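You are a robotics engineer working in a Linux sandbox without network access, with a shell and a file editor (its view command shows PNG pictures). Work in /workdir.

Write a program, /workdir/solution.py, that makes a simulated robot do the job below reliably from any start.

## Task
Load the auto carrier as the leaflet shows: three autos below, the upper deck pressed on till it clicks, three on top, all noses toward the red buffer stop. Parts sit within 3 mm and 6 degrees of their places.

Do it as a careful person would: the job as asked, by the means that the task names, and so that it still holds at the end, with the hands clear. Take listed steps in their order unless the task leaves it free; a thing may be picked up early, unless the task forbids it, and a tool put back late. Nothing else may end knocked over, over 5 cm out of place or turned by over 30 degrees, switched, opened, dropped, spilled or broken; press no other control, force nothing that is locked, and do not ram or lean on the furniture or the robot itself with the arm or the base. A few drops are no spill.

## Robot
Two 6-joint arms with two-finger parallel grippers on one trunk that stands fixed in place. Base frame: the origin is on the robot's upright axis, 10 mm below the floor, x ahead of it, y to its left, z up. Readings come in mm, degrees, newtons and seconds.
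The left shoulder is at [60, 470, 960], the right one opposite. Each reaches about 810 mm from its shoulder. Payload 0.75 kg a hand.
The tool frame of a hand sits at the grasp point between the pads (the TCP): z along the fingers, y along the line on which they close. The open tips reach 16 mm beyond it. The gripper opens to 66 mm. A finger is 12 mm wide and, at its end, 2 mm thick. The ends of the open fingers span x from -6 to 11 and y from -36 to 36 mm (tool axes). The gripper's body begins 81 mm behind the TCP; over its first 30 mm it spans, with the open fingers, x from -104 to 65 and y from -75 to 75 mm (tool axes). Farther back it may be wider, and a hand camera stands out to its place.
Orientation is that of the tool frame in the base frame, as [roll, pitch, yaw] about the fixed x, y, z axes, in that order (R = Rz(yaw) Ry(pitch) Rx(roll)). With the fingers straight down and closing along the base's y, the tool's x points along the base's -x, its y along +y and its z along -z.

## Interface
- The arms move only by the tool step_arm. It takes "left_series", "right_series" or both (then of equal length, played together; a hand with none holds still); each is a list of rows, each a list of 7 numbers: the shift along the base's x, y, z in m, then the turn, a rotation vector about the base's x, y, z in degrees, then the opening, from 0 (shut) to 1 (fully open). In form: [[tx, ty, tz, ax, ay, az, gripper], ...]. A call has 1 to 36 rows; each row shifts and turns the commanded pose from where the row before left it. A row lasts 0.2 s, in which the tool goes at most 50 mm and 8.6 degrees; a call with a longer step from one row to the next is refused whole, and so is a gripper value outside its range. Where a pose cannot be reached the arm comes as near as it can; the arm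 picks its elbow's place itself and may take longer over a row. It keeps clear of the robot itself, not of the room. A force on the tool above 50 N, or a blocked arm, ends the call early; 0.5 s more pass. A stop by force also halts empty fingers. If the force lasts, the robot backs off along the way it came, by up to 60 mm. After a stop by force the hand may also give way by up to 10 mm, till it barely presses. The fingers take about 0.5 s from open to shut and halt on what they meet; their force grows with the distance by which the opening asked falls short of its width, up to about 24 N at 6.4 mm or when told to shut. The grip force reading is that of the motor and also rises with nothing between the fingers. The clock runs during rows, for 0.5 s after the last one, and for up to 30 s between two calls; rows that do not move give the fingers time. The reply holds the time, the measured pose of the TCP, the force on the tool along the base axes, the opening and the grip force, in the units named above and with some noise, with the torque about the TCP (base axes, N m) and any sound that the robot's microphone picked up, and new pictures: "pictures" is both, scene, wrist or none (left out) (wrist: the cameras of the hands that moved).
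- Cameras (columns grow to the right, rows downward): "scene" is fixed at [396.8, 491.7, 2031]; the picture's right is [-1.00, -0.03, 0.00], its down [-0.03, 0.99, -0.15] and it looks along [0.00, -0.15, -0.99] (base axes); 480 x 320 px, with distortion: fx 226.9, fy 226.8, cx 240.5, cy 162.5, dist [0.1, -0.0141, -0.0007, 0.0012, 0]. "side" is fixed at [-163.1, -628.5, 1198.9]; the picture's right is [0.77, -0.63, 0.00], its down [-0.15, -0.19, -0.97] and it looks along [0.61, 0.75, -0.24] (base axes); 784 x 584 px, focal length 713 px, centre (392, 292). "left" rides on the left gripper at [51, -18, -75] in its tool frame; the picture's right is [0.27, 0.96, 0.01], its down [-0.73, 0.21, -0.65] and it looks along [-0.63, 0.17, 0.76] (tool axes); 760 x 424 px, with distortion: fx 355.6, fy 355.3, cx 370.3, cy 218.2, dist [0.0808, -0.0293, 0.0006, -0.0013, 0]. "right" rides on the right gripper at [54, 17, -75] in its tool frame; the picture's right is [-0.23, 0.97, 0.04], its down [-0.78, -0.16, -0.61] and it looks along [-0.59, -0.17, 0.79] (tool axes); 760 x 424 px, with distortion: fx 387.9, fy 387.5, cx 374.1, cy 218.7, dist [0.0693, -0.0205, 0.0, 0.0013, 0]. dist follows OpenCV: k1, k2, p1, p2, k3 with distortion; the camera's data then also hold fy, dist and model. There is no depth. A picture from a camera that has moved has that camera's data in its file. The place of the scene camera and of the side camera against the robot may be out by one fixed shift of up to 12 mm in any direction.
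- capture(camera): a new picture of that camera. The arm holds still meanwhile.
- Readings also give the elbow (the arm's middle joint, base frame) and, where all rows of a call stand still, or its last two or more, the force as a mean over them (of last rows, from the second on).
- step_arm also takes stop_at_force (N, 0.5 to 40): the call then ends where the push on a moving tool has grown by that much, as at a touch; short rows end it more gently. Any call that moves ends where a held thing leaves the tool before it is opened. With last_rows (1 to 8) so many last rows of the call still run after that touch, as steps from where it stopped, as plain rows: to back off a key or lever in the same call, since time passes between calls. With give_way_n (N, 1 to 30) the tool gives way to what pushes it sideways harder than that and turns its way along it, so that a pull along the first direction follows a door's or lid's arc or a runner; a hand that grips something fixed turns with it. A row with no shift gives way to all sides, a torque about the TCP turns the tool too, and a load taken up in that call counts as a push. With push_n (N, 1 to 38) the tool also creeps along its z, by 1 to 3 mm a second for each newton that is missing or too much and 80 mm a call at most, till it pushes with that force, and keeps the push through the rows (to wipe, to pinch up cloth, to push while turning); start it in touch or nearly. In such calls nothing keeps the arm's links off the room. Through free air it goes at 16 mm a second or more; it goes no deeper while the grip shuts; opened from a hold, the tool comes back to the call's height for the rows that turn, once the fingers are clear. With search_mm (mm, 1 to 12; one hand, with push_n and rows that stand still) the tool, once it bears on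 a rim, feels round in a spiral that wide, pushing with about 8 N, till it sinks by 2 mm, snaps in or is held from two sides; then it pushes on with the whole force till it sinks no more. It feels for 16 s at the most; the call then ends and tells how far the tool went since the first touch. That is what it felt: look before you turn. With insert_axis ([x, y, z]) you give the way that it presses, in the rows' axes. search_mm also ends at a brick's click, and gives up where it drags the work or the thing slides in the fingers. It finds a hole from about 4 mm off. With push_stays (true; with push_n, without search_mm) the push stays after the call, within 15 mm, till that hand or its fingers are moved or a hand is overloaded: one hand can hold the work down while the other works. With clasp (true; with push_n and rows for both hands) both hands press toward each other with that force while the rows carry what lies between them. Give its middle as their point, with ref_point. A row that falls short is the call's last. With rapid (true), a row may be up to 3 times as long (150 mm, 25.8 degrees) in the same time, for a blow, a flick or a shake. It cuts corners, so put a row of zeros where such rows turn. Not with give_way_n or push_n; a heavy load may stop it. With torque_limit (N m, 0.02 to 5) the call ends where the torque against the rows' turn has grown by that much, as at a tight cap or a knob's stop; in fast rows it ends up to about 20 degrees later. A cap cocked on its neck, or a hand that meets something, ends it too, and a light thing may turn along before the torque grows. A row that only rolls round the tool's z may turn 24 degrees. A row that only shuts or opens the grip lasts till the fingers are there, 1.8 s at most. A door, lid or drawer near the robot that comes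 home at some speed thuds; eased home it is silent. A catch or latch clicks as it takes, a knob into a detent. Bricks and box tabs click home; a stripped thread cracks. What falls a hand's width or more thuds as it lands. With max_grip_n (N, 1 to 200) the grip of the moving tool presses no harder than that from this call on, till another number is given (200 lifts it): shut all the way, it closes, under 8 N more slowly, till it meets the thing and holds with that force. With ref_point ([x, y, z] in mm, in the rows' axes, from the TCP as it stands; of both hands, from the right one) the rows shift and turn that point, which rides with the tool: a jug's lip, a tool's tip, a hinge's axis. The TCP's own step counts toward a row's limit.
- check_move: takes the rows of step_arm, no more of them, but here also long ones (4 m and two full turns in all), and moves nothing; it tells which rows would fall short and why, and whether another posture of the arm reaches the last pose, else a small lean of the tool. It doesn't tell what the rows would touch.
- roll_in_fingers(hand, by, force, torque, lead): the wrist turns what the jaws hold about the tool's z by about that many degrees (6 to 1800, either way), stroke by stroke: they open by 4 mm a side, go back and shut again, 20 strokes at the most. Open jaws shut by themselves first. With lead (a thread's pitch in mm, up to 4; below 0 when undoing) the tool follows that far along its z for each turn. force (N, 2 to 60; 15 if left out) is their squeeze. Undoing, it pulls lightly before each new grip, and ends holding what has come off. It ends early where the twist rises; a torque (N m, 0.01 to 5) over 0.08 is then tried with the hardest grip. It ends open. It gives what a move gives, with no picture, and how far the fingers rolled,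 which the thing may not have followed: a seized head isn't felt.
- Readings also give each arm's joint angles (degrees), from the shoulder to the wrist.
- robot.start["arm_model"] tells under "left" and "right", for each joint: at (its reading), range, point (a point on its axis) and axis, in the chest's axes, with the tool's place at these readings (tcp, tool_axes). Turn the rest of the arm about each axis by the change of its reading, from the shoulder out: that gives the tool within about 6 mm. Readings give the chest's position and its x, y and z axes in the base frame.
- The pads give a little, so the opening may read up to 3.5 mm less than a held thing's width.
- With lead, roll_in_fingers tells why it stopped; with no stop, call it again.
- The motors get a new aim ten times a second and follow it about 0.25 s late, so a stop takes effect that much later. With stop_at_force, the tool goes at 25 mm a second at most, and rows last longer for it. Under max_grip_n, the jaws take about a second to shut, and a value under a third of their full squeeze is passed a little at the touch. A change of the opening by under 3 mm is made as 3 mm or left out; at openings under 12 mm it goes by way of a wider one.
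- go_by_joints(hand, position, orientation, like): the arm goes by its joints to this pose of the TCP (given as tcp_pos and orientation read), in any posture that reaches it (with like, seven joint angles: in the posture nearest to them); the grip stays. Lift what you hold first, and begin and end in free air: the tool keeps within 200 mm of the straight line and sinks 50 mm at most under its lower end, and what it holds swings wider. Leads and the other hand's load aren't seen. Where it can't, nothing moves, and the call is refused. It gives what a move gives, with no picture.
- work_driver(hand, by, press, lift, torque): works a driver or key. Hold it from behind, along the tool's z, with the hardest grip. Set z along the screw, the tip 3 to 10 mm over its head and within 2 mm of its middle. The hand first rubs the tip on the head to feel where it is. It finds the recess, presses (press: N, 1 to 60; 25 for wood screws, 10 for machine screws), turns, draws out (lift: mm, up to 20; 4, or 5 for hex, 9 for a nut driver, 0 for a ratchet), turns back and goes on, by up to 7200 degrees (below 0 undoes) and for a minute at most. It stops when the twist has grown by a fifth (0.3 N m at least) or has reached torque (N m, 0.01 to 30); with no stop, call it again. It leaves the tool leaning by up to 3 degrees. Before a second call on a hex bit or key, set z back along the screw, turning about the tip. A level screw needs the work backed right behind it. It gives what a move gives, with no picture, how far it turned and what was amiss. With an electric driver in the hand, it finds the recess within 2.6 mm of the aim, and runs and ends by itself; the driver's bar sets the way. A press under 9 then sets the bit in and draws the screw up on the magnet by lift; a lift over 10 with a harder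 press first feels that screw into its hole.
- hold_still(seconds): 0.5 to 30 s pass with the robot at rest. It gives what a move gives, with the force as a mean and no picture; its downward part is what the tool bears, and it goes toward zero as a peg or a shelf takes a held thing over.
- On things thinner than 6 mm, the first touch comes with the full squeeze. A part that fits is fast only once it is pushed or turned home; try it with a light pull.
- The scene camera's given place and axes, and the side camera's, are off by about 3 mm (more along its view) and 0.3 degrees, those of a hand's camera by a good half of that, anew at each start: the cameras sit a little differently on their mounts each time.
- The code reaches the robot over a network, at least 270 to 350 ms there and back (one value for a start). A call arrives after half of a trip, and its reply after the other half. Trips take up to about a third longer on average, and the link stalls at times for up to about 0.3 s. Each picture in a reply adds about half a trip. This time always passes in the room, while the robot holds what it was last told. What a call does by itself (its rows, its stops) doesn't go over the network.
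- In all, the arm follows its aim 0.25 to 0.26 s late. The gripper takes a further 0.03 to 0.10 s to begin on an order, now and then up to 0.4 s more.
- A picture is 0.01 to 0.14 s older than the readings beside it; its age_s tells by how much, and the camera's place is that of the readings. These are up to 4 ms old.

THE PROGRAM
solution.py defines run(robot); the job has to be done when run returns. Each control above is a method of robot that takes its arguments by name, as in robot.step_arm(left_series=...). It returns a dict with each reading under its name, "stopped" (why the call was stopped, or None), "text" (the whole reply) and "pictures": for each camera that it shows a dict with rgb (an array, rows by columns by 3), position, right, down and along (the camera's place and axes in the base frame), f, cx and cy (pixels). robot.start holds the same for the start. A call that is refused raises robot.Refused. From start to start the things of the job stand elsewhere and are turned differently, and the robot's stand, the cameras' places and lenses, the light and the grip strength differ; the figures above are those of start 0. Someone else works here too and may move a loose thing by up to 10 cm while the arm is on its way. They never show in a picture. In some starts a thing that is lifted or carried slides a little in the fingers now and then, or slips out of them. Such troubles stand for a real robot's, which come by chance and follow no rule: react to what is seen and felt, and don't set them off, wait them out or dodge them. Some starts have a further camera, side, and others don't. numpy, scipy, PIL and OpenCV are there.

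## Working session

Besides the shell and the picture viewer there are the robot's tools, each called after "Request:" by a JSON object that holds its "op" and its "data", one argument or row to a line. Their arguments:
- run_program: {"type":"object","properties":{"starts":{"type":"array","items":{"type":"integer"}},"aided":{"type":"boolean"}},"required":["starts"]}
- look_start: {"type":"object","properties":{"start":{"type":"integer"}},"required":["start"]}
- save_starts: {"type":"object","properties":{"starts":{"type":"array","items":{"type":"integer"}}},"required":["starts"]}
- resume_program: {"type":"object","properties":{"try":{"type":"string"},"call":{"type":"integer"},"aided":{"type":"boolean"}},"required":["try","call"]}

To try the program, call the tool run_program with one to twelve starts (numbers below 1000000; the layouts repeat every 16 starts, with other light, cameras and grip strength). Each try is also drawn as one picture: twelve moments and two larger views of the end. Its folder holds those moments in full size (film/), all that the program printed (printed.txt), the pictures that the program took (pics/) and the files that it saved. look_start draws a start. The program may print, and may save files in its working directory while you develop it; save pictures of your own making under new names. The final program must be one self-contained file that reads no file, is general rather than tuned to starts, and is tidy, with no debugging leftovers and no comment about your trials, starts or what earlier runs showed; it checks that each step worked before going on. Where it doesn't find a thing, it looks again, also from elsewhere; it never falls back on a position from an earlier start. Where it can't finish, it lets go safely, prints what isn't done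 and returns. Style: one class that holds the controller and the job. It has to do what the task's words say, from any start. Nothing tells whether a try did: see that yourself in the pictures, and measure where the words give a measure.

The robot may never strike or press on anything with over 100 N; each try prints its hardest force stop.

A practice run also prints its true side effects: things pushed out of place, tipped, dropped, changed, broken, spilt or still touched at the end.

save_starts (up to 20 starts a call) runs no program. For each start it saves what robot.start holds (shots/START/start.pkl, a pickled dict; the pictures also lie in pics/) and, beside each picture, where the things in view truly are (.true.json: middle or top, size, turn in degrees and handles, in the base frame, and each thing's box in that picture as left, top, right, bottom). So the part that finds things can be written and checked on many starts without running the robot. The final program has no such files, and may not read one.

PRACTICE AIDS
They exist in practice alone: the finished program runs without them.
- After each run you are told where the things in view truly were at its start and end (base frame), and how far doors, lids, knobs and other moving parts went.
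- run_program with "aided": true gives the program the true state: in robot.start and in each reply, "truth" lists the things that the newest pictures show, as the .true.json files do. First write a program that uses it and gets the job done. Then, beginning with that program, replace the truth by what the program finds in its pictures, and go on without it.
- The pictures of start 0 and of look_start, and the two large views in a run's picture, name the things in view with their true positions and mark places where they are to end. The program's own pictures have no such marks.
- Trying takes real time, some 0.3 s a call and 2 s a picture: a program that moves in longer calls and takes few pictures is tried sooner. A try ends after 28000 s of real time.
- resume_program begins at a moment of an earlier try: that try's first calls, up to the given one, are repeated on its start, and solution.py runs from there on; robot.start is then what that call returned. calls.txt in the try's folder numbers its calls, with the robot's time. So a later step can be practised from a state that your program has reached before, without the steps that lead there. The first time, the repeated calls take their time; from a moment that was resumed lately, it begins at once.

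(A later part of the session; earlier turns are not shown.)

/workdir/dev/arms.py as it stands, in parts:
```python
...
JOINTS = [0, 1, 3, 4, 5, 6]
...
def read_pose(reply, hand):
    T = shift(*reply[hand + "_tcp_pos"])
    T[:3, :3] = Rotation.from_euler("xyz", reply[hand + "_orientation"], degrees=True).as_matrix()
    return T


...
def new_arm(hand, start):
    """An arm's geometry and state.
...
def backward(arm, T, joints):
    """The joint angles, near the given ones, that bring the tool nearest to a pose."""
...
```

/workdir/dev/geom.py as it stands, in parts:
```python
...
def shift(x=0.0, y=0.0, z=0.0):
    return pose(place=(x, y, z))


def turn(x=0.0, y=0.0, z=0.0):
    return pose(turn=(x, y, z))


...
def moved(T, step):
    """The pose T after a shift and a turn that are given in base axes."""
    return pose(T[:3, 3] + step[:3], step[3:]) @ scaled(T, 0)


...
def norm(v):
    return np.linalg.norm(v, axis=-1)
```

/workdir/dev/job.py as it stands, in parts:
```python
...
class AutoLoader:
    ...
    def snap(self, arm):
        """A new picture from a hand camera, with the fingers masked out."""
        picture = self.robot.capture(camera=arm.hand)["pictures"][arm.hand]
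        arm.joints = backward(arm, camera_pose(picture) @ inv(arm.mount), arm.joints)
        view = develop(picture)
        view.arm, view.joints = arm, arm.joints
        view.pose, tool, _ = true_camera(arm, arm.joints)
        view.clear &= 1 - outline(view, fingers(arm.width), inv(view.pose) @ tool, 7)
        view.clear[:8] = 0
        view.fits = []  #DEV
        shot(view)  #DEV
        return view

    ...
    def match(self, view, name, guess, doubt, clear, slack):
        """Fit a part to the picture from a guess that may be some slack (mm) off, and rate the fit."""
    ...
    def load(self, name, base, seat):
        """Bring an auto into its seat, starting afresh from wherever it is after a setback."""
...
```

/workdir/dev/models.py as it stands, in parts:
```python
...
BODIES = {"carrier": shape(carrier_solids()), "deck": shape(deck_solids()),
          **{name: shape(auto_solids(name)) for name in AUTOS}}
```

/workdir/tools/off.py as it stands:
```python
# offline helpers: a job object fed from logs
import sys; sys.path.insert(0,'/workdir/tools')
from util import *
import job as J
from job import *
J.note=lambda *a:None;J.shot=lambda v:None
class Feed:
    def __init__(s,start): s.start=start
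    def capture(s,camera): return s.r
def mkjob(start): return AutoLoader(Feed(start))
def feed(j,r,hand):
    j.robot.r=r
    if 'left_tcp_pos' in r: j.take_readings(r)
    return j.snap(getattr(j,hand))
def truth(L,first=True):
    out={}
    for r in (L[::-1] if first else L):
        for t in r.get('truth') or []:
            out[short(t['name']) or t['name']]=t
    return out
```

```bash
cd /workdir && cat > tools/n.sh <<'E'
#!/bin/bash
# n.sh run from to [grep -v pattern]
awk -v a=$2 -v b=$3 '$1>=a && $1<=b' /workdir/runs/$1/notes.txt | grep -Ev "${4:-^$}" | sed 's/  */ /g' | cut -c1-150
E
chmod +x tools/n.sh; tools/n.sh 010_start0 76 84; echo; tools/n.sh 010_start1 29 37; echo; tools/n.sh 010_start1 78 89 ; echo;  tools/n.sh 010_start6 138 182 drive; grep -i -h "sound\|thud\|heard" runs/010_start0/calls.txt | head -3; python3 - <<'E'
import sys; sys.path.insert(0,'/workdir/tools')
from off import *
for s in (0,1,6):
  L=load(f'runs/010_start{s}');last={}
  for i,r in enumerate(L):
    ex=[l for l in r['text'].split('\n') if not re.match('left|right|chest|time',l)]
    if ex and i and not r['pictures']: print(s,i,ex)
    for n,t in truth([r]).items():
        if n in BODIES:
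            if n in last and norm(np.subtract(t['centre'],last[n]))>1.5: print(s,i,n,t['centre'],t['yaw'],end='; ')
            last[n]=t['centre']
  print()
E
```

```text
76 drive left 1 [404.74 -43.34 839.09] err [-0.56 -0.28 -0.21 -0.02 0.06 0.01]
77 gripped 21.90 23.33 [ -5.19 -0.56 21.17 177.2 0.02 31.28]
78 stopped stopped in row 8 (left hand): the held thing left the tool; the commanded pose is now the measured one
78 SETBACK the teal wagon is not in the fingers
79 drive left 6 [458.57 101.94 995.45] err [ 3.46 2.41 -9.16 0.57 0.43 0.02]
80 see teal 8 0.73 0.58 354 new
81 drive left 17 [ 290. 300. 1116.] err [-2.01 -3.78 7.63 -0.66 0.32 0.16]
82 drive right 12 [ 362.68 -71.94 1041.71] err [-2.43 -1.63 0.34 -0.06 0.56 0.03]
83 see red 1 0.55 0.35 82 [ 0.25 -1.04 -0.92 -0.57 0.95 -1.1 ]
83 see orange 1 0.83 0.51 245 [ 0.58 0.49 -0.17 -0.03 0.06 -0.21]
83 see white 1 0.78 0.65 219 [ 0.43 0.46 -0.36 -0.03 -0.08 -0.11]
83 see teal 7 0.84 0.56 278 [ 1.6 0.66 2.77 -3.5 1.37 0.12]
83 SETBACK there is no spot at which to hand on the teal wagon
84 drive right 3 [ 362.68 -71.94 1041.72] err [0.55 0.36 2.76 0.1 0. 0.01]

29 see red 5 0.61 0.71 255 [-0.05 -1.85 0.46 -0.81 1.49 0.71]
30 drive left 2 [406.64 -4.01 851.35] err [-2.14 -0.68 0.06 0.25 0.08 -0.15]
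31 see red 5 0.57 0.69 241 [-0.17 -0.09 -0.21 0.63 0.05 0.14]
32 drive left 2 [406.75 -4.12 835.46] err [-1.45 -1.95 1.39 -0.26 0.02 -0.17]
33 drive left 1 [406.75 -4.12 829.46] err [-0.59 0.67 -2. 0.38 0.46 0.08]
34 drive left 1 [406.75 -4.12 829.46] err [ 1. 1.71 -3.15 0.56 -0.01 -0.09]
35 drive left 1 [406.75 -4.12 829.46] err [-0.48 0.49 -3.1 0.35 0.36 -0.02]
36 drive left 1 [406.75 -4.12 829.46] err [-1.3 2.34 -1.11 -0.04 0.05 -0. ]
37 drive left 1 [406.75 -4.12 829.46] err [ 0.25 -2.51 8.83 -0.48 -0.75 -0.16]
37 SETBACK something holds the left hand back
37 pick left red 1.66 (0, 0) [ -1.39 0. 20.23 0. 175. 0. ]

79 drive left 3 [536.15 335.49 882.13] err [-0.8 0.39 -1.3 0.08 0.09 -0. ]
80 drive left 1 [535.35 335.88 905.83] err [ 0.11 0.02 -0.38 0.09 0.08 -0. ]
81 see orange 5 0.59 0.51 305 [-0.91 1.12 -3.01 1.87 0.26 0.31]
81 see carrier 1 0.48 0.56 187 [-0. -0.88 1.59 -0.11 0.31 -0.05]
81 seated? orange [-0.8 -0.04 -2.41 -0.89 1.61 0.46]
81 pick left orange 2.71 (0, 0) [ -4.14 0. 20.77 178.46 -0. 23.49]
82 drive left 5 [535.72 338.86 897.3 ] err [ 0.87 -0.86 2.62 0.16 -0.38 0.09]
83 see orange 5 0.62 0.54 338 [-0.48 -0.9 0.71 -0.55 -0.08 0.16]
84 drive left 3 [535.62 338.49 875.08] err [ 0.9 -0.67 0.33 0.29 -0.13 -0.05]
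85 see orange 5 0.63 0.39 298 [-0.04 -0.46 0.21 -0.88 0.11 0.09]
86 drive left 2 [535.62 338.42 859.21] err [ 0.07 -0.68 0.32 -0.03 -0.02 0.38]
87 drive left 1 [535.62 338.42 853.21] err [ 0.55 -0.15 0.13 -0.03 -0.03 0.1 ]
88 gripped 24.00 20.49 [ -4.11 0.56 20.9 -178.41 -0.16 -23.52]
89 SETBACK the fingers missed the orange wagon
89 seated? orange [-0.03 -0.12 -1.74 -0.77 0.75 0.6 ]
89 pick left yellow 0.09 (0, 0) [ 0. -0. 19.76 180. -0. -0. ]

140 see red 1 0.30 0.16 32 [ 2.06 1.71 1.84 2.6 -0.93 -0.3 ]
140 see teal 1 0.66 0.43 87 [-4.66 5.44 3.99 -2.13 -0.69 -1.33]
140 see orange 1 0.85 0.63 226 [ 0.29 -0.64 -0.49 -1.39 -0.28 -0.55]
140 see yellow 8 0.33 0.26 67 [ 61.22 99.34 27.32 8.55 -7.48 -101.26]
140 see blue 1 0.75 0.56 77 [-0.38 -0.28 -0.23 -0.92 0.58 -0.11]
140 pick right yellow 1.32 (0, 0) [ 2.78 0. 20.58 0. -170. 0. ]
142 see yellow 5 0.61 0.46 234 [ 0.4 -0.02 0.67 0.49 0.08 -0.77]
144 see yellow 7 0.64 0.34 242 [-0.21 -0.28 0.14 0.56 0.17 -0.07]
144 SETBACK the yellow pickup is not where it was
146 see yellow 7 0.38 0.21 62 new
148 see yellow 6 0.41 0.28 127 new
150 see yellow 8 0.55 0.38 94 new
152 see yellow 6 0.18 0.20 40 new
154 see yellow 5 0.41 0.40 89 new
157 see yellow 6 0.18 0.10 36 new
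157 SETBACK the yellow pickup is not to be seen
160 see yellow 8 0.45 0.40 80 new
162 see yellow 8 0.67 0.40 138 new
164 see red 1 0.52 0.26 48 [-0.72 1.04 0.52 -0.69 -0.54 0.95]
164 see teal 1 0.70 0.44 99 [-0.6 1.25 0.77 -0.14 0.02 -1.02]
164 see orange 1 0.86 0.66 238 [ 0.35 -0.56 -0.56 -1.04 -0.3 -0.54]
164 see blue 1 0.76 0.57 81 [-0.41 -0.57 0.25 -1.47 1.37 0.25]
164 see yellow 8 0.45 0.22 73 [-62.43 77.6 4.3 -0.45 2.6 -16.14]
164 pick right yellow 1.41 (0, 0) [ 4.14 0. 20.79 0. -165. 0. ]
166 see yellow 5 0.59 0.40 209 [ 0.41 0.41 1.01 0.5 -0.44 -0.99]
166 SETBACK the yellow pickup is not where it was
168 see yellow 6 0.68 0.58 124 new
170 see orange 1 0.89 0.61 218 [ 0.23 -0.16 -1.11 0.31 -2. 0.55]
170 see blue 1 0.75 0.61 94 [-0.63 -0.16 -0.08 -0.2 -1.98 -0.05]
170 see yellow 2 0.34 0.21 47 [-61.41 77.96 -0.6 0.28 3.27 -14.02]
170 pick right yellow 1.36 (0, 0) [ 2.78 0. 20.58 0. -170. 0. ]
172 see yellow 5 0.60 0.47 215 [ 0.64 -0.21 0.66 0.7 -0.13 0.35]
174 see yellow 9 0.66 0.34 253 [-0. 0.13 -0.15 0.85 0.3 -0.03]
174 SETBACK the yellow pickup is not where it was
176 see yellow 4 0.72 0.60 118 new
178 see orange 1 0.91 0.61 219 [ 0.33 -0.48 -1.1 -0.57 -1.7 0.34]
178 see blue 1 0.80 0.58 95 [-0.64 -0.18 0. -0.46 -1.08 0.1 ]
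178 see yellow 2 0.34 0.21 47 [-61.73 77.63 0.3 0.22 3.59 -14.17]
178 pick right yellow 1.35 (0, 0) [ 2.78 0. 20.58 0. -170. 0. ]
180 see yellow 7 0.59 0.48 216 [ 0.44 -0.2 0.55 0.68 -0.09 0.31]
182 see yellow 9 0.66 0.34 252 [ 0.03 -0.32 -0.07 0.17 0.22 0.05]
182 SETBACK the yellow pickup is not where it was
0 35 red [373.0, -42.0, 862.0] -160.0; 0 36 red [509.0, 278.0, 888.0] -134.0; 0 38 red [511.0, 275.0, 871.0] -133.0; 0 39 red [508.0, 276.0, 865.0] -133.0; 0 41 red [508.0, 276.0, 858.0] -134.0; 0 57 teal [402.0, -53.0, 855.0] -90.0; 0 59 teal [403.0, -54.0, 832.0] -90.0; 0 60 teal [403.0, -50.0, 825.0] -90.0; 0 61 teal [404.0, -48.0, 825.0] -90.0; 0 78 ['stopped in row 8 (left hand): the held thing left the tool; the commanded pose is now the measured one']
0 78 teal [432.0, 56.0, 822.0] -46.0; 
1 47 red [559.0, 407.0, 877.0] -102.0; 1 49 red [557.0, 404.0, 860.0] -102.0; 1 50 red [551.0, 405.0, 851.0] -102.0; 1 53 red [552.0, 402.0, 852.0] -102.0; 1 55 red [552.0, 402.0, 848.0] -102.0; 1 57 red [554.0, 403.0, 846.0] -103.0; 1 68 orange [538.0, 338.0, 879.0] -103.0; 1 70 orange [540.0, 338.0, 863.0] -103.0; 1 71 orange [539.0, 338.0, 855.0] -102.0; 1 72 orange [538.0, 337.0, 859.0] -102.0; 1 73 orange [537.0, 337.0, 856.0] -102.0; 1 74 orange [539.0, 337.0, 857.0] -102.0; 1 76 orange [539.0, 337.0, 849.0] -102.0; 1 78 orange [538.0, 337.0, 846.0] -102.0; 1 98 yellow [382.0, 60.0, 819.0] 95.0; 1 99 yellow [520.0, 271.0, 879.0] -103.0; 1 101 yellow [520.0, 272.0, 859.0] -103.0; 1 102 yellow [522.0, 271.0, 853.0] -103.0; 1 104 yellow [523.0, 271.0, 848.0] -103.0; 1 106 carrier [535.0, 337.0, 824.0] -104.0; 1 106 red [551.0, 403.0, 846.0] -104.0; 1 106 orange [535.0, 337.0, 846.0] -104.0; 1 106 yellow [519.0, 272.0, 846.0] -103.0; 
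6 36 red [357.0, 41.0, 842.0] 90.0; 6 38 red [360.0, 42.0, 821.0] 90.0; 6 39 red [358.0, 41.0, 808.0] 90.0; 6 40 red [359.0, 42.0, 807.0] 89.0; 6 54 red [473.0, 401.0, 875.0] -152.0; 6 56 red [477.0, 404.0, 856.0] -152.0; 6 57 red [476.0, 400.0, 848.0] -151.0; 6 58 red [477.0, 402.0, 847.0] -152.0; 6 61 red [478.0, 402.0, 847.0] -151.0; 6 63 red [478.0, 402.0, 844.0] -151.0; 6 65 red [477.0, 402.0, 842.0] -152.0; 6 81 teal [363.0, 33.0, 848.0] 97.0; 6 82 teal [364.0, 39.0, 839.0] 90.0; 6 84 teal [361.0, 38.0, 820.0] 90.0; 6 85 teal [361.0, 39.0, 810.0] 89.0; 6 86 teal [362.0, 39.0, 807.0] 89.0; 6 104 teal [415.0, 367.0, 876.0] -153.0; 6 106 teal [415.0, 370.0, 855.0] -151.0; 6 107 teal [417.0, 369.0, 848.0] -151.0; 6 110 teal [418.0, 368.0, 845.0] -151.0; 6 112 teal [417.0, 370.0, 843.0] -148.0; 6 124 teal [413.0, 368.0, 869.0] -152.0; 6 126 teal [417.0, 368.0, 856.0] -151.0; 6 127 teal [416.0, 368.0, 849.0] -152.0; 6 128 teal [415.0, 369.0, 848.0] -152.0; 6 130 teal [416.0, 370.0, 850.0] -152.0; 6 132 teal [416.0, 369.0, 843.0] -152.0; 6 134 teal [417.0, 370.0, 842.0] -152.0; 6 202 yellow [394.0, -35.0, 852.0] -31.0; 6 203 yellow [370.0, -7.0, 841.0] -89.0; 6 205 yellow [370.0, -7.0, 821.0] -90.0; 6 206 yellow [369.0, -6.0, 807.0] -90.0; 6 207 yellow [371.0, -5.0, 807.0] -90.0; 6 223 yellow [362.0, 336.0, 871.0] -152.0; 6 225 yellow [356.0, 337.0, 854.0] -152.0; 6 226 yellow [356.0, 337.0, 848.0] -152.0; 6 228 yellow [357.0, 337.0, 841.0] -152.0; 
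```

```bash
cd /workdir && export OMP_NUM_THREADS=1 OPENBLAS_NUM_THREADS=1 && cat > tools/lag.py <<'E'
import sys; sys.path.insert(0,'/workdir/tools')
from off import *
def lags(d):
    L=pickle.load(open(d+'/log.pkl','rb'));out=[]
    A={h:new_arm(h,L[0]) for h in('left','right')}
    for h,a in A.items():
        a.joints=backward(a,read_pose(L[0],h),a.home);a.command=shift(*a.command[:3,3]+(0,0,8))@turn(y=180);a.qc=backward(a,a.command,a.joints)
    for i,r in enumerate(L):
        if not i or r['call'][0]!='step_arm': continue
        kw=r['call'][1]
        for h,a in A.items():
            rows=kw.get(h+'_series')
            if not rows: continue
            for row in rows: a.command=moved(a.command,np.r_[np.array(row[:3])*1000,row[3:6]])
            q=backward(a,read_pose(r,h),np.array(r[h+'_joint angles'])[JOINTS]);qc=backward(a,a.command,q)
            out.append(Record(i=i,h=h,q=q,qc=qc,dq=q-a.joints,dc=qc-a.qc,n=len(rows),f=r[h+'_ft_force'],stopped=r['stopped'],arm=a,cmd=a.command));a.joints,a.qc=q,qc
            if r['stopped']: a.command=read_pose(r,h);a.qc=q
    return out
if __name__=='__main__':
    for o in lags('runs/'+sys.argv[1]):
        if any(int(a)<=o.i<=int(b) for a,b in zip(sys.argv[2::2],sys.argv[3::2])):
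            f=lambda v:' '.join('%5.2f'%x if abs(x)<9.9 else '%5.0f'%x for x in v)
            print(o.i,o.h[0],'dc',f(o.dc),'| dq',f(o.dq),'| lag',f(o.qc-o.q))
E
python3 tools/lag.py 010_start1 28 44 49 55 70 76
```

```text
28 l dc    18    65   -51 -3.03   -18    23 | dq    19    65   -49 -3.23   -19    24 | lag  0.19  0.01 -2.46 -0.10  1.00  0.37
30 l dc -0.45  2.48 -0.19  0.91 -2.26  0.63 | dq -0.01  2.54 -0.57  0.63 -1.58  0.51 | lag -0.25 -0.05 -2.08  0.19  0.32  0.49
32 l dc -0.04  0.98  1.93 -0.28 -2.09  0.03 | dq -0.02  0.95  1.04  0.14 -2.26  0.08 | lag -0.27 -0.02 -1.19 -0.23  0.49  0.44
33 l dc -0.08  0.38  0.60 -0.36 -0.84  0.04 | dq -0.21  0.91  0.02 -0.02 -0.15  0.05 | lag -0.13 -0.54 -0.61 -0.57 -0.20  0.44
34 l dc  0.32 -0.87  0.04 -0.07 -0.16 -0.13 | dq -0.02 -0.05  0.35 -0.49 -0.43 -0.08 | lag  0.21 -1.36 -0.92 -0.15  0.06  0.39
35 l dc  0.08 -0.26  0.16  0.49 -0.06  0.27 | dq  0.05  0.10 -0.21  0.43  0.16  0.03 | lag  0.24 -1.72 -0.55 -0.09 -0.16  0.62
36 l dc -0.04 -1.32  1.16 -0.42 -0.53  0.16 | dq -0.03 -1.31  2.19 -0.04 -1.38  0.04 | lag  0.24 -1.73 -1.57 -0.47  0.69  0.74
37 l dc  0.23  1.71 -2.61 -0.10  1.17 -0.01 | dq  0.29  0.06 -1.99 -0.41  1.12  0.16 | lag  0.17 -0.08 -2.19 -0.16  0.73  0.58
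38 l dc -0.14 -2.51 -3.95  0.12  4.90 -0.67 | dq -0.02 -0.16 -5.44  0.34  5.77 -0.29 | lag  0.06 -2.43 -0.70 -0.38 -0.13  0.20
39 l dc -0.18 -0.54  1.21 -0.09  0.83  0.12 | dq  0.03 -1.34  1.69 -0.35  0.31  0.01 | lag -0.16 -1.64 -1.19 -0.11  0.39  0.31
41 l dc -0.32  1.29  3.24  0.35 -3.45  0.16 | dq -0.24  0.32  3.03  0.19 -3.41  0.08 | lag -0.23 -0.67 -0.98  0.05  0.34  0.39
43 l dc  0.08  1.32  1.01  0.22 -2.40  0.15 | dq -0.01  1.03  0.89  0.16 -2.33  0.09 | lag -0.14 -0.38 -0.87  0.11  0.27  0.45
44 l dc -0.09  0.63  0.28  0.07 -0.73 -0.24 | dq  0.01  0.52  0.37 -0.01 -0.89 -0.02 | lag -0.25 -0.27 -0.96  0.19  0.43  0.24
49 l dc  0.22 -1.73  5.88  1.04 -7.03 -0.86 | dq  0.01 -0.76  4.83  1.06 -6.33 -1.07 | lag  0.33 -2.37  0.45  0.25 -0.57  0.07
50 l dc  0.15  1.24  1.38 -0.00 -1.08  0.44 | dq  0.01 -0.06  2.05 -0.00 -1.69  0.00 | lag  0.47 -1.07 -0.22  0.25  0.05  0.51
51 l dc  0.10  0.50 -0.79  0.04  0.29  0.05 | dq  0.09 -0.00  0.02 -0.02  0.08 -0.00 | lag  0.47 -0.56 -1.04  0.30  0.26  0.57
52 l dc  0.14  0.04 -0.12  0.04  0.12  0.05 | dq  0.15  0.06 -0.16  0.10  0.12  0.02 | lag  0.46 -0.59 -1.00  0.24  0.26  0.59
53 l dc  0.05 -0.31 -0.21 -0.08  0.07  0.04 | dq  0.03  0.02 -0.28 -0.01  0.26  0.05 | lag  0.48 -0.91 -0.92  0.17  0.07  0.58
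55 l dc -0.56  1.38 -0.21  0.53 -0.45 -0.89 | dq -0.02  0.62 -0.09  0.22 -0.40 -0.04 | lag -0.06 -0.16 -1.04  0.49  0.02 -0.27
70 l dc  0.29  2.79 -0.22 -0.14 -1.09  0.34 | dq  0.06  1.86  0.12 -0.11 -1.58  0.15 | lag  0.58 -0.45 -0.97 -0.24  0.56  1.07
71 l dc  0.09  0.55  0.72 -0.13 -0.61  0.23 | dq  0.14  0.74  0.15 -0.32 -0.26  0.68 | lag  0.53 -0.63 -0.41 -0.05  0.21  0.61
72 l dc -0.13 -1.66  0.10  0.24  0.08 -0.58 | dq  0.04 -0.72  0.41  0.20  0.00 -0.04 | lag  0.36 -1.58 -0.72 -0.01  0.29  0.07
73 l dc -0.14  1.73 -0.72 -0.06  0.02 -0.04 | dq -0.06  0.49 -0.06  0.13 -0.05 -0.20 | lag  0.28 -0.34 -1.38 -0.19  0.35  0.23
74 l dc  0.20 -0.25 -0.06 -0.13  0.05  0.29 | dq  0.02  0.06 -0.49 -0.11  0.34  0.05 | lag  0.46 -0.64 -0.96 -0.22  0.06  0.47
76 l dc  0.15  1.03  0.96 -0.32 -0.93  0.31 | dq  0.06  0.81  0.26 -0.12 -0.96  0.13 | lag  0.55 -0.43 -0.25 -0.42  0.09  0.65
```

```bash
cd /workdir && export OMP_NUM_THREADS=1 OPENBLAS_NUM_THREADS=1 && sed -n '/^def run/,$p' runs/005_start0/solution.py | head -50; python3 - <<'E'
import re,glob,numpy as np
np.set_printoptions(suppress=True,precision=2)
for f in sorted(glob.glob('runs/010_*/notes.txt')):
    D={}
    for l in open(f):
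        m=re.match(r'\d+ drive (\w+) (\d+) .*err \[(.*)\]',l)
        if m: D.setdefault((m[1],min(int(m[2]),4)),[]).append([float(x) for x in m[3].split()])
    for k in sorted(D):
        if len(D[k])>5: print(f[5:15],k,len(D[k]),np.sqrt(np.mean(np.square(D[k]),0)))
E
```

```text
def run(robot):
    b=B(robot)
    h='left'
    K=Kin(robot.start['arm_model'][h],np.array([0,0,960.]))
    try:
        b.move(h,[450,220,930],DOWN)
        q=K.ik(*b.cmd[h],qread(b.last,h))
        for d,still,step in [(3,0,35),(0,0,35)]+[(0.0005,0,35)]*6+[(0.02,0,35)]*8+[(0.1,4,35)]*8+[(0,0,35)]+[(0.1,0,.2)]*6+[(-2,3,2),(2,3,2)]*4+[(-2,3,10),(2,3,10)]*4:
            q=q+d
            b.move(h,*K.fk(q),still=still,step=step,tag=f'{d:7} {still} {step:4}')
    finally: b.save()
010_start0 ('left', 1) 8 [0.7  0.98 2.95 0.1  0.11 0.09]
010_start0 ('left', 4) 13 [1.85 2.11 4.28 0.38 0.42 0.28]
010_start0 ('right', 3) 7 [0.74 1.08 2.75 0.16 0.18 0.07]
010_start0 ('right', 4) 12 [1.05 1.69 3.98 0.55 0.52 0.29]
010_start1 ('left', 1) 25 [0.69 1.4  3.08 0.21 0.28 0.11]
010_start1 ('left', 2) 13 [1.74 1.18 1.72 0.21 0.27 0.17]
010_start1 ('left', 3) 7 [0.99 1.33 1.33 0.21 0.2  0.11]
010_start1 ('left', 4) 14 [2.45 2.19 3.07 0.27 0.7  0.36]
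010_start1 ('right', 4) 7 [1.23 2.41 3.51 0.42 0.53 0.31]
010_start6 ('left', 1) 25 [0.65 0.6  0.98 0.19 0.18 0.18]
010_start6 ('left', 2) 14 [0.89 1.1  3.55 0.3  0.26 0.16]
010_start6 ('left', 3) 8 [1.62 1.06 2.61 0.11 0.46 0.27]
010_start6 ('left', 4) 19 [1.61 1.57 2.13 0.38 0.39 0.39]
010_start6 ('right', 1) 9 [0.73 0.9  1.21 0.26 0.1  0.18]
010_start6 ('right', 2) 10 [0.83 1.37 2.22 0.18 0.14 0.16]
010_start6 ('right', 3) 11 [1.15 0.98 2.03 0.23 0.24 0.13]
010_start6 ('right', 4) 39 [1.54 1.52 3.49 0.37 0.44 0.34]
```

```bash
cd /workdir && ls . dev tools exp runs 2>/dev/null | head -120 && wc -l dev/*.py
```

```text
.:
dev
exp
pics
runs
shots
solution.py
start0
tools
view

dev:
arms.py
geom.py
job.py
leaflet.py
models.py
vision.py

exp:
low.py
survey.py

runs:
003_start0
004_start0
004_start17
005_start0
006_start0
008_start0
008_start1
008_start10
008_start11
008_start2
008_start3
008_start4
008_start5
008_start6
008_start7
008_start8
008_start9
009_start0
009_start6
010_start0
010_start1
010_start6

tools:
base.py
bias.py
build.py
col.pkl
col1.py
col2.py
fake.py
fing.py
kin.pkl
kin1.py
kin2.py
kin3.py
lag.py
lay.py
leaf1.py
leaf2.py
logs.py
mk1.py
mk2.py
mont.py
n.sh
o8.pkl
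obs.pkl
off.py
ortho.py
pmodels.py
refit.py
replay.py
s1.py
s2.py
s3.py
s4.py
s5.py
summ.py
tap.py
util.py
val.json
  185 dev/arms.py
   88 dev/geom.py
  660 dev/job.py
  107 dev/leaflet.py
   89 dev/models.py
  268 dev/vision.py
 1397 total
```

```bash
cd /workdir && cat dev/geom.py dev/models.py dev/arms.py
```

```text
from functools import cache
from itertools import permutations, product
from types import SimpleNamespace as Record

import cv2
import numpy as np
from scipy.spatial import ConvexHull
from scipy.spatial.transform import Rotation

# ---- BEGIN
# ----------------------------------------------------------------- poses

def pose(place=(0, 0, 0), turn=(0, 0, 0)):
    """The 4x4 pose with this place and this rotation vector (degrees)."""
    T = np.eye(4)
    T[:3, :3] = cv2.Rodrigues(np.radians(np.array(turn, float)))[0]
    T[:3, 3] = place
    return T


def shift(x=0.0, y=0.0, z=0.0):
    return pose(place=(x, y, z))


def turn(x=0.0, y=0.0, z=0.0):
    return pose(turn=(x, y, z))


def inv(T):
    return np.linalg.inv(T)


def apply(T, points):
    return np.asarray(points, float) @ T[:3, :3].T + T[:3, 3]


def twist(T):
    """A pose as six numbers: its place and its rotation vector."""
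    return np.append(T[:3, 3], np.degrees(cv2.Rodrigues(T[:3, :3])[0]))


def gap(A, B):
    """The shift and the turn, both in base axes, that lead from pose A to pose B."""
    return np.append(B[:3, 3] - A[:3, 3], np.degrees(cv2.Rodrigues(B[:3, :3] @ A[:3, :3].T)[0]))


def moved(T, step):
    """The pose T after a shift and a turn that are given in base axes."""
    return pose(T[:3, 3] + step[:3], step[3:]) @ scaled(T, 0)


def scaled(T, factor):
    """The same pose with its place in other units."""
    T = T.copy()
    T[:3, 3] *= factor
    return T


def lever(reach):
    """The 6x6 matrix that carries a small shift and turn over to a point this far away."""
    x, y, z = np.radians(reach)
    A = np.eye(6)
    A[:3, 3:] = [[0, z, -y], [-z, 0, x], [y, -x, 0]]
    return A


def axes(T):
    """The 6x6 matrix that turns a shift and turn from a pose's own axes into the outer ones."""
    A = np.zeros((6, 6))
    A[:3, :3] = A[3:, 3:] = T[:3, :3]
    return A


def heading(T):
    return np.degrees(np.arctan2(T[1, 0], T[0, 0]))


def facing(T, like):
    """The pose T, turned end for end if that brings its heading nearer to another's."""
    return T if T[:3, 0] @ like[:3, 0] > 0 else T @ turn(z=180)


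def tilt(T):
    return np.degrees(np.arccos(np.clip(T[2, 2], -1, 1)))


def norm(v):
    return np.linalg.norm(v, axis=-1)
from vision import *
# ---- BEGIN
# ------------------------------------------- the parts, at nominal size

AUTOS = {"red": "coupe", "white": "coupe", "teal": "wagon", "orange": "wagon",
         "yellow": "pickup", "blue": "van"}
BAYS = (-72, 0, 72)
DECK_FLOOR = 22.5


def title(name):
    return f"{name} {AUTOS[name]}" if name in AUTOS else name


def bay_solids(z):
    """The chocks and rails of three bays on a floor at this height."""
    solids = []
    for x in BAYS:
        for side in (1, -1):
            chock = [(19.4, 0), (21.4, 2.3), (23.9, 2.3), (23.9, 0)]
            rail = [(11.4, 0), (12.8, 3.8), (13.0, 0)]
            solids += [("chock", across(*[(x + side * a, 11.4, z + h) for a, h in chock])),
                       ("chock", [(x + end * 21.6, side * y, z + h) for end in (1, -1) for y, h in rail])]
    return solids


def carrier_solids():
    """The carrier on its plinth: origin in the middle of its floor, x toward the buffer stop."""
    solids = [("oxide", slab(0, 0, 118.1, 18.3, -2.7, -0.7)), ("floor", slab(0, 0, 117.1, 17.0, -1, 0)),
              ("plinth", slab(0, 0, 150, 34.8, -32.0, -19.1)), ("buffer", slab(131.3, 0, 1.7, 14.0, -6.8, 1.4))]
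    for side in (1, -1):
        strut = [(131.0, 2.6), (133.0, 2.6), (145.5, -13.2), (133.0, -13.2)]
        solids.append(("buffer", [(x, side * y, z) for y in (7.4, 10.1) for x, z in strut]))
        solids += [("oxide", slab(end * 108, side * 14.4, 3.4, 3.4, 0, 4.2)) for end in (1, -1)]
    return solids + bay_solids(0)


def deck_solids():
    """The upper deck: origin under its middle, level with its feet."""
    solids = [("floor", slab(0, 0, 113.9, 15.5, DECK_FLOOR - 1, DECK_FLOOR))]
    for side in (1, -1):
        solids.append(("sill", slab(0, side * 16.3, 113.9, 0.8, 16.9, 26.0)))
        solids += [("sill", slab(x, side * 14.4, 1.4, 1.4, 0.0, 20)) for x in (-108, -36, 36, 108)]
    return solids + bay_solids(DECK_FLOOR)


def auto_solids(paint):
    """An auto: origin on the ground between its wheels, x toward its nose."""
    kind = AUTOS[paint]
    back, roof_back, roof_front, front = {
        "coupe": (-24.6, -9.6, 3.9, 9.0), "wagon": (-26.7, -24.6, 5.8, 11.0),
        "pickup": (-4.6, -4.1, 6.9, 11.0), "van": (-27.2, -25.8, 6.2, 11.0)}[kind]
    flank, belt, roof = 10.7, 9.7, 8.7
    low, waist, top = 3.1, 11.3, 16.1

    def section(x, height):
        return (x, flank, low), (x, flank, 8.0), (x, belt, height)

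    def window(corners, inward):
        return "glass", [np.add(c, np.multiply(inward, k / 10)) for c in corners for k in (-1, 1)]

    nose = [(27.8, 8.2, 4.0), (27.8, 8.2, 10.6), *section(25.6, 10.8), *section(11, waist)]
    solids = [(paint, across((back, belt, waist), (roof_back, roof, top),
                             (roof_front, roof, top), (front, belt, waist))),
              window(across((front, belt - 1, waist), (roof_front, roof - 1, top)), (-1, 0, -1))]
    if kind != "van":
        solids.append(window(across((back, belt - 1, waist), (roof_back, roof - 1, top)), (1, 0, -1)))
    if kind == "wagon":
        solids.append(("white", slab(-9.4, 0, 15.2, 8.9, top - 1 / 4, top + 1 / 4)))
    if kind == "pickup":
        solids += [(paint, across(*nose, *section(back, waist))), ("load bed", slab(-15.5, 0, 11, 9.2, 4, 7.4)),
                   (paint, slab(-27.1, 0, 0.7, 9.6, low, 11.0))]
        solids += [(paint, slab(-15.5, side * 9.9, 11, 0.7, low, 11.0)) for side in (1, -1)]
    else:
        solids.append((paint, across(*nose, *section(-26.8, waist), (-28.0, 9.0, low), (-28.0, 9.0, 10.0))))
    foot, head = (-2.0, -2.0) if kind == "van" else (back + 1.5, roof_back + 1.0)
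    pane = [(foot, belt, waist), (head, roof, top), (roof_front - 1, roof, top), (front - 1, belt, waist)]
    rim = np.radians(np.arange(15, 360, 30))
    for side in (1, -1):
        solids.append(window([(x, side * y, z) for x, y, z in pane], (0, -side, 0)))
        for axle in (17, -17):
            for colour, radius, out in (("tyre", 4.1, 1), ("white", 2.8, 2)):
                solids.append((colour, [(axle + radius * np.cos(a), side * y, 4.3 + radius * np.sin(a))
                                        for a in rim for y in (7 + out, flank + out / 10)]))
    return solids


BODIES = {"carrier": shape(carrier_solids()), "deck": shape(deck_solids()),
          **{name: shape(auto_solids(name)) for name in AUTOS}}
from leaflet import *
# ---- BEGIN
# ------------------------------------------------------------------ arms

JOINTS = [0, 1, 3, 4, 5, 6]
OPEN = 66.0
TIP = 16.0
WRIST = 200.0
REACH = 588.0
FINGER = [[(6, 0, 16), (6, 3, 16), (24, 1, -42), (24, 7, -40), (10, 18, -25), (19, 38, -48)],
          [(24, 1, -42), (24, 7, -40), (19, 38, -48), (12, 1, -81), (15, 14, -81)]]
GRIPPER = across((25, 75, -81), (-25, 75, -81), (66, 42, -61), (70, 42, -90), (-104, 45, -105), (-104, 45, -150),
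                 (45, 75, -130), (-45, 75, -130), (45, 45, -240), (-45, 45, -240))


def fingers(opening):
    """Both fingers in the tool's frame."""
    return Record(solids=[np.array([(a * x, side * (opening / 2 + y), z) for x, y, z in part for a in (1, -1)])
                          for side in (1, -1) for part in FINGER])


@cache
def bulk(name, size):
    """The room that a part of this scale takes up, or a hand with this opening."""
    if name == "hand":
        blocks = [GRIPPER, *fingers(size).solids]
    elif name == "carrier":
        blocks = size * np.array([slab(0, 0, 150, 35, -33, -19), slab(0, 0, 135, 18.3, -19, 0)])
    else:
        x, y, z = size * np.abs(BODIES[name].spots).max(0)
        blocks = [slab(0, 0, x, y, 0, min(z, size * DECK_FLOOR))]
    return shape([("tyre", block) for block in blocks])


def distance(one, A, other, B):
    """About how far apart two bodies are at these poses; below zero where they overlap."""
    def outside(points, body):
        return np.maximum.reduceat(points @ body.planes[:, :3].T + body.planes[:, 3], body.first, axis=1).min()

    T = inv(B) @ A
    return min(outside(apply(T, one.spots[::3]), other), outside(apply(inv(T), other.spots[::3]), one))


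def tips(T):
    return apply(T, (0, 0, TIP))


def hand_pose(place, yaw=0.0, lean=0.0, roll=0.0):
    """The tool's pose with its fingertips here. Leaning turns the camera toward straight down."""
    return pose(place, (0, 0, yaw)) @ turn(x=roll) @ turn(y=180 + lean) @ shift(z=-TIP)


def read_pose(reply, hand):
    T = shift(*reply[hand + "_tcp_pos"])
    T[:3, :3] = Rotation.from_euler("xyz", reply[hand + "_orientation"], degrees=True).as_matrix()
    return T


def frame(place, directions):
    """The pose with this place and, nearly, these three axes."""
    return pose(place, Rotation.from_matrix(np.transpose(directions)).as_rotvec(degrees=True))


def camera_pose(picture):
    return frame(picture["position"], [picture["right"], picture["down"], picture["along"]])


def new_arm(hand, start):
    """An arm's geometry and state.

    offsets and mount_error tell how the true joints and the true camera differ from their
    readings. play holds what lies between a command and the readings that it leads to: a fixed
    shift, a fixed turn, each joint's sag and each joint's dead band.
    """
    model = start["arm_model"][hand]
    chest = frame(start["chest position"], start["chest axes"])
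    points = apply(chest, model["point"])[JOINTS]
    directions = np.array(model["axis"])[JOINTS] @ chest[:3, :3].T
    directions /= norm(directions)[:, None]
    screws = np.zeros((6, 4, 4))
    screws[:, :3, :3] = np.cross(np.eye(3), directions[:, None])
    screws[:, :3, 3] = np.cross(points, directions)
    home = np.array(model["at"])[JOINTS]
    tool = read_pose(start, hand)
    return Record(hand=hand, points=points, directions=directions, screws=screws, home=home,
                  limits=np.array(model["range"])[JOINTS], tool=chest @ frame(model["tcp"], model["tool_axes"]),
                  mount=inv(tool) @ camera_pose(start["pictures"][hand]),
                  offsets=np.zeros(6), mount_error=np.zeros(6), joints=home, command=tool,
                  play=np.r_[0, 0, 8, np.zeros(9), 0.22, 0.7, 0.3, 0.2, 0.08, 0.25],
                  play_doubt=np.diag(np.square([4, 4, 5, 1, 1, 1, 0.1, 1, 0.7, 0.2, 0.3, 0.2,
                                                0.08, 0.2, 0.1, 0.08, 0.04, 0.08])),
                  opening=OPEN, width=start[hand + "_gripper_width"], held=None, hold=None, parked=False)


def forward(arm, joints):
    """The tool's pose at these joint angles, and its shift and turn for a degree of each joint."""
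    angles = np.radians(joints - arm.home)[:, None, None]
    chain = np.eye(4) + np.sin(angles) * arm.screws + (1 - np.cos(angles)) * arm.screws @ arm.screws
    for i in range(1, 6):
        chain[i] = chain[i - 1] @ chain[i]
    T = chain[5] @ arm.tool
    directions = np.einsum("nij,nj->ni", chain[:, :3, :3], arm.directions)
    points = np.einsum("nij,nj->ni", chain[:, :3, :3], arm.points) + chain[:, :3, 3]
    return T, np.hstack([np.radians(np.cross(directions, T[:3, 3] - points)), directions]).T


def backward(arm, T, joints):
    """The joint angles, near the given ones, that bring the tool nearest to a pose."""
    for _ in range(25):
        now, J = forward(arm, joints)
        step = np.linalg.solve(J.T @ J + 1e-3 * np.eye(6), J.T @ gap(now, T))
        size = np.abs(step).max()
        joints = joints + step * 20 / max(size, 20)
        if size < 0.02:
            break
    return joints


def stretch(arm, T):
    """How far the wrist is from the shoulder."""
    return norm(apply(T, (0, 0, -WRIST)) - arm.points[1])


def raised(arm, T, height):
    """The pose T with the fingertips at least this high, drawn toward the shoulder as far as it must be."""
    T = shift(z=max(height - tips(T)[2], 0)) @ T
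    x, y, z = apply(T, (0, 0, -WRIST)) - arm.points[1]
    excess = max(1 - np.sqrt(max(REACH ** 2 - z ** 2, 0)) / np.hypot(x, y), 0)
    return shift(-excess * x, -excess * y) @ T


def posture(arm, T, margin=0):
    """The joint angles for a pose, with the elbow up and the wrist bent down; None if there are none."""
    if not 250 < stretch(arm, T) < REACH + 10 - 3 * margin:
        return None
    x, y, _ = apply(T, (0, 0, -WRIST)) - arm.points[1]
    swing = np.degrees(np.arctan2(y, x)) * arm.directions[0, 2]
    joints = backward(arm, T, np.array([swing, 25, 75, 0, 80, (swing + heading(T)) % 360 - 180]))
    joints = (joints + 180) % 360 - 180
    inside = np.all((joints > arm.limits[:, 0] + 2 + margin) & (joints < arm.limits[:, 1] - 2 - margin))
    bent = joints[4] > 10 + 3 * margin and abs(joints[3]) < 90 - 3 * margin
    if inside and bent and norm(gap(forward(arm, joints)[0], T)) < 0.1:
        return joints
    return None


def between(arm, first, last, pace):
    """Joint angles along the tool's straight way from one posture to another, without the first."""
    a, b = forward(arm, first)[0][:3, 3], forward(arm, last)[0][:3, 3]
    count = 1 + int(max(norm(b - a) / pace, np.abs(last - first).max() / 7))
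    way = []
    for part in np.arange(1, count) / count:
        joints = first + part * (last - first)
        T = forward(arm, joints)[0]
        T[:3, 3] = a + part * (b - a)
        way.append(backward(arm, T, joints) if stretch(arm, T) < REACH + 10 else joints)
    return way + [last]


def command_for(arm, joints, sense):
    """The command after which the joints rest at these readings, if each comes from this side."""
    T = forward(arm, joints - arm.play[6:12] + sense * arm.play[12:])[0]
    return shift(*-arm.play[:3]) @ T @ turn(*-arm.play[3:6])


def learn_play(arm, sense, travel):
    """A Kalman step on an arm's play, from where the last command has left the joints."""
    T, J = forward(arm, arm.joints)
    back = inv(J)
    surprise = back @ gap(arm.command, command_for(arm, arm.joints, sense))
    H = np.hstack([back[:, :3], back[:, 3:] @ T[:3, :3], np.eye(6), -np.diag(sense)])
    noise = np.diag(np.square([0.08, 0.12, 0.1, 0.14, 0.2, 0.1]) + (1 - np.abs(sense)) * arm.play[12:] ** 2)
    P = arm.play_doubt
    P[6:12, 6:12] += np.diag(np.square([0.05, 0.25, 0.25, 0.1, 0.1, 0.05])) * min(travel / 30 + 0.02, 2)
    if surprise @ np.linalg.solve(H @ P @ H.T + noise, surprise) > 60:
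        P[:6, :6] += np.diag(np.square([10, 10, 10, 2, 2, 2]))
    gain = P @ H.T @ inv(H @ P @ H.T + noise)
    arm.play = arm.play + gain @ surprise
    arm.play_doubt = P - gain @ H @ P


def true_camera(arm, joints):
    """The hand camera's true pose at these joint readings, with the tool's pose and Jacobian."""
    tool, J = forward(arm, joints + arm.offsets)
    return tool @ arm.mount @ pose(arm.mount_error[:3], arm.mount_error[3:]), tool, J
```

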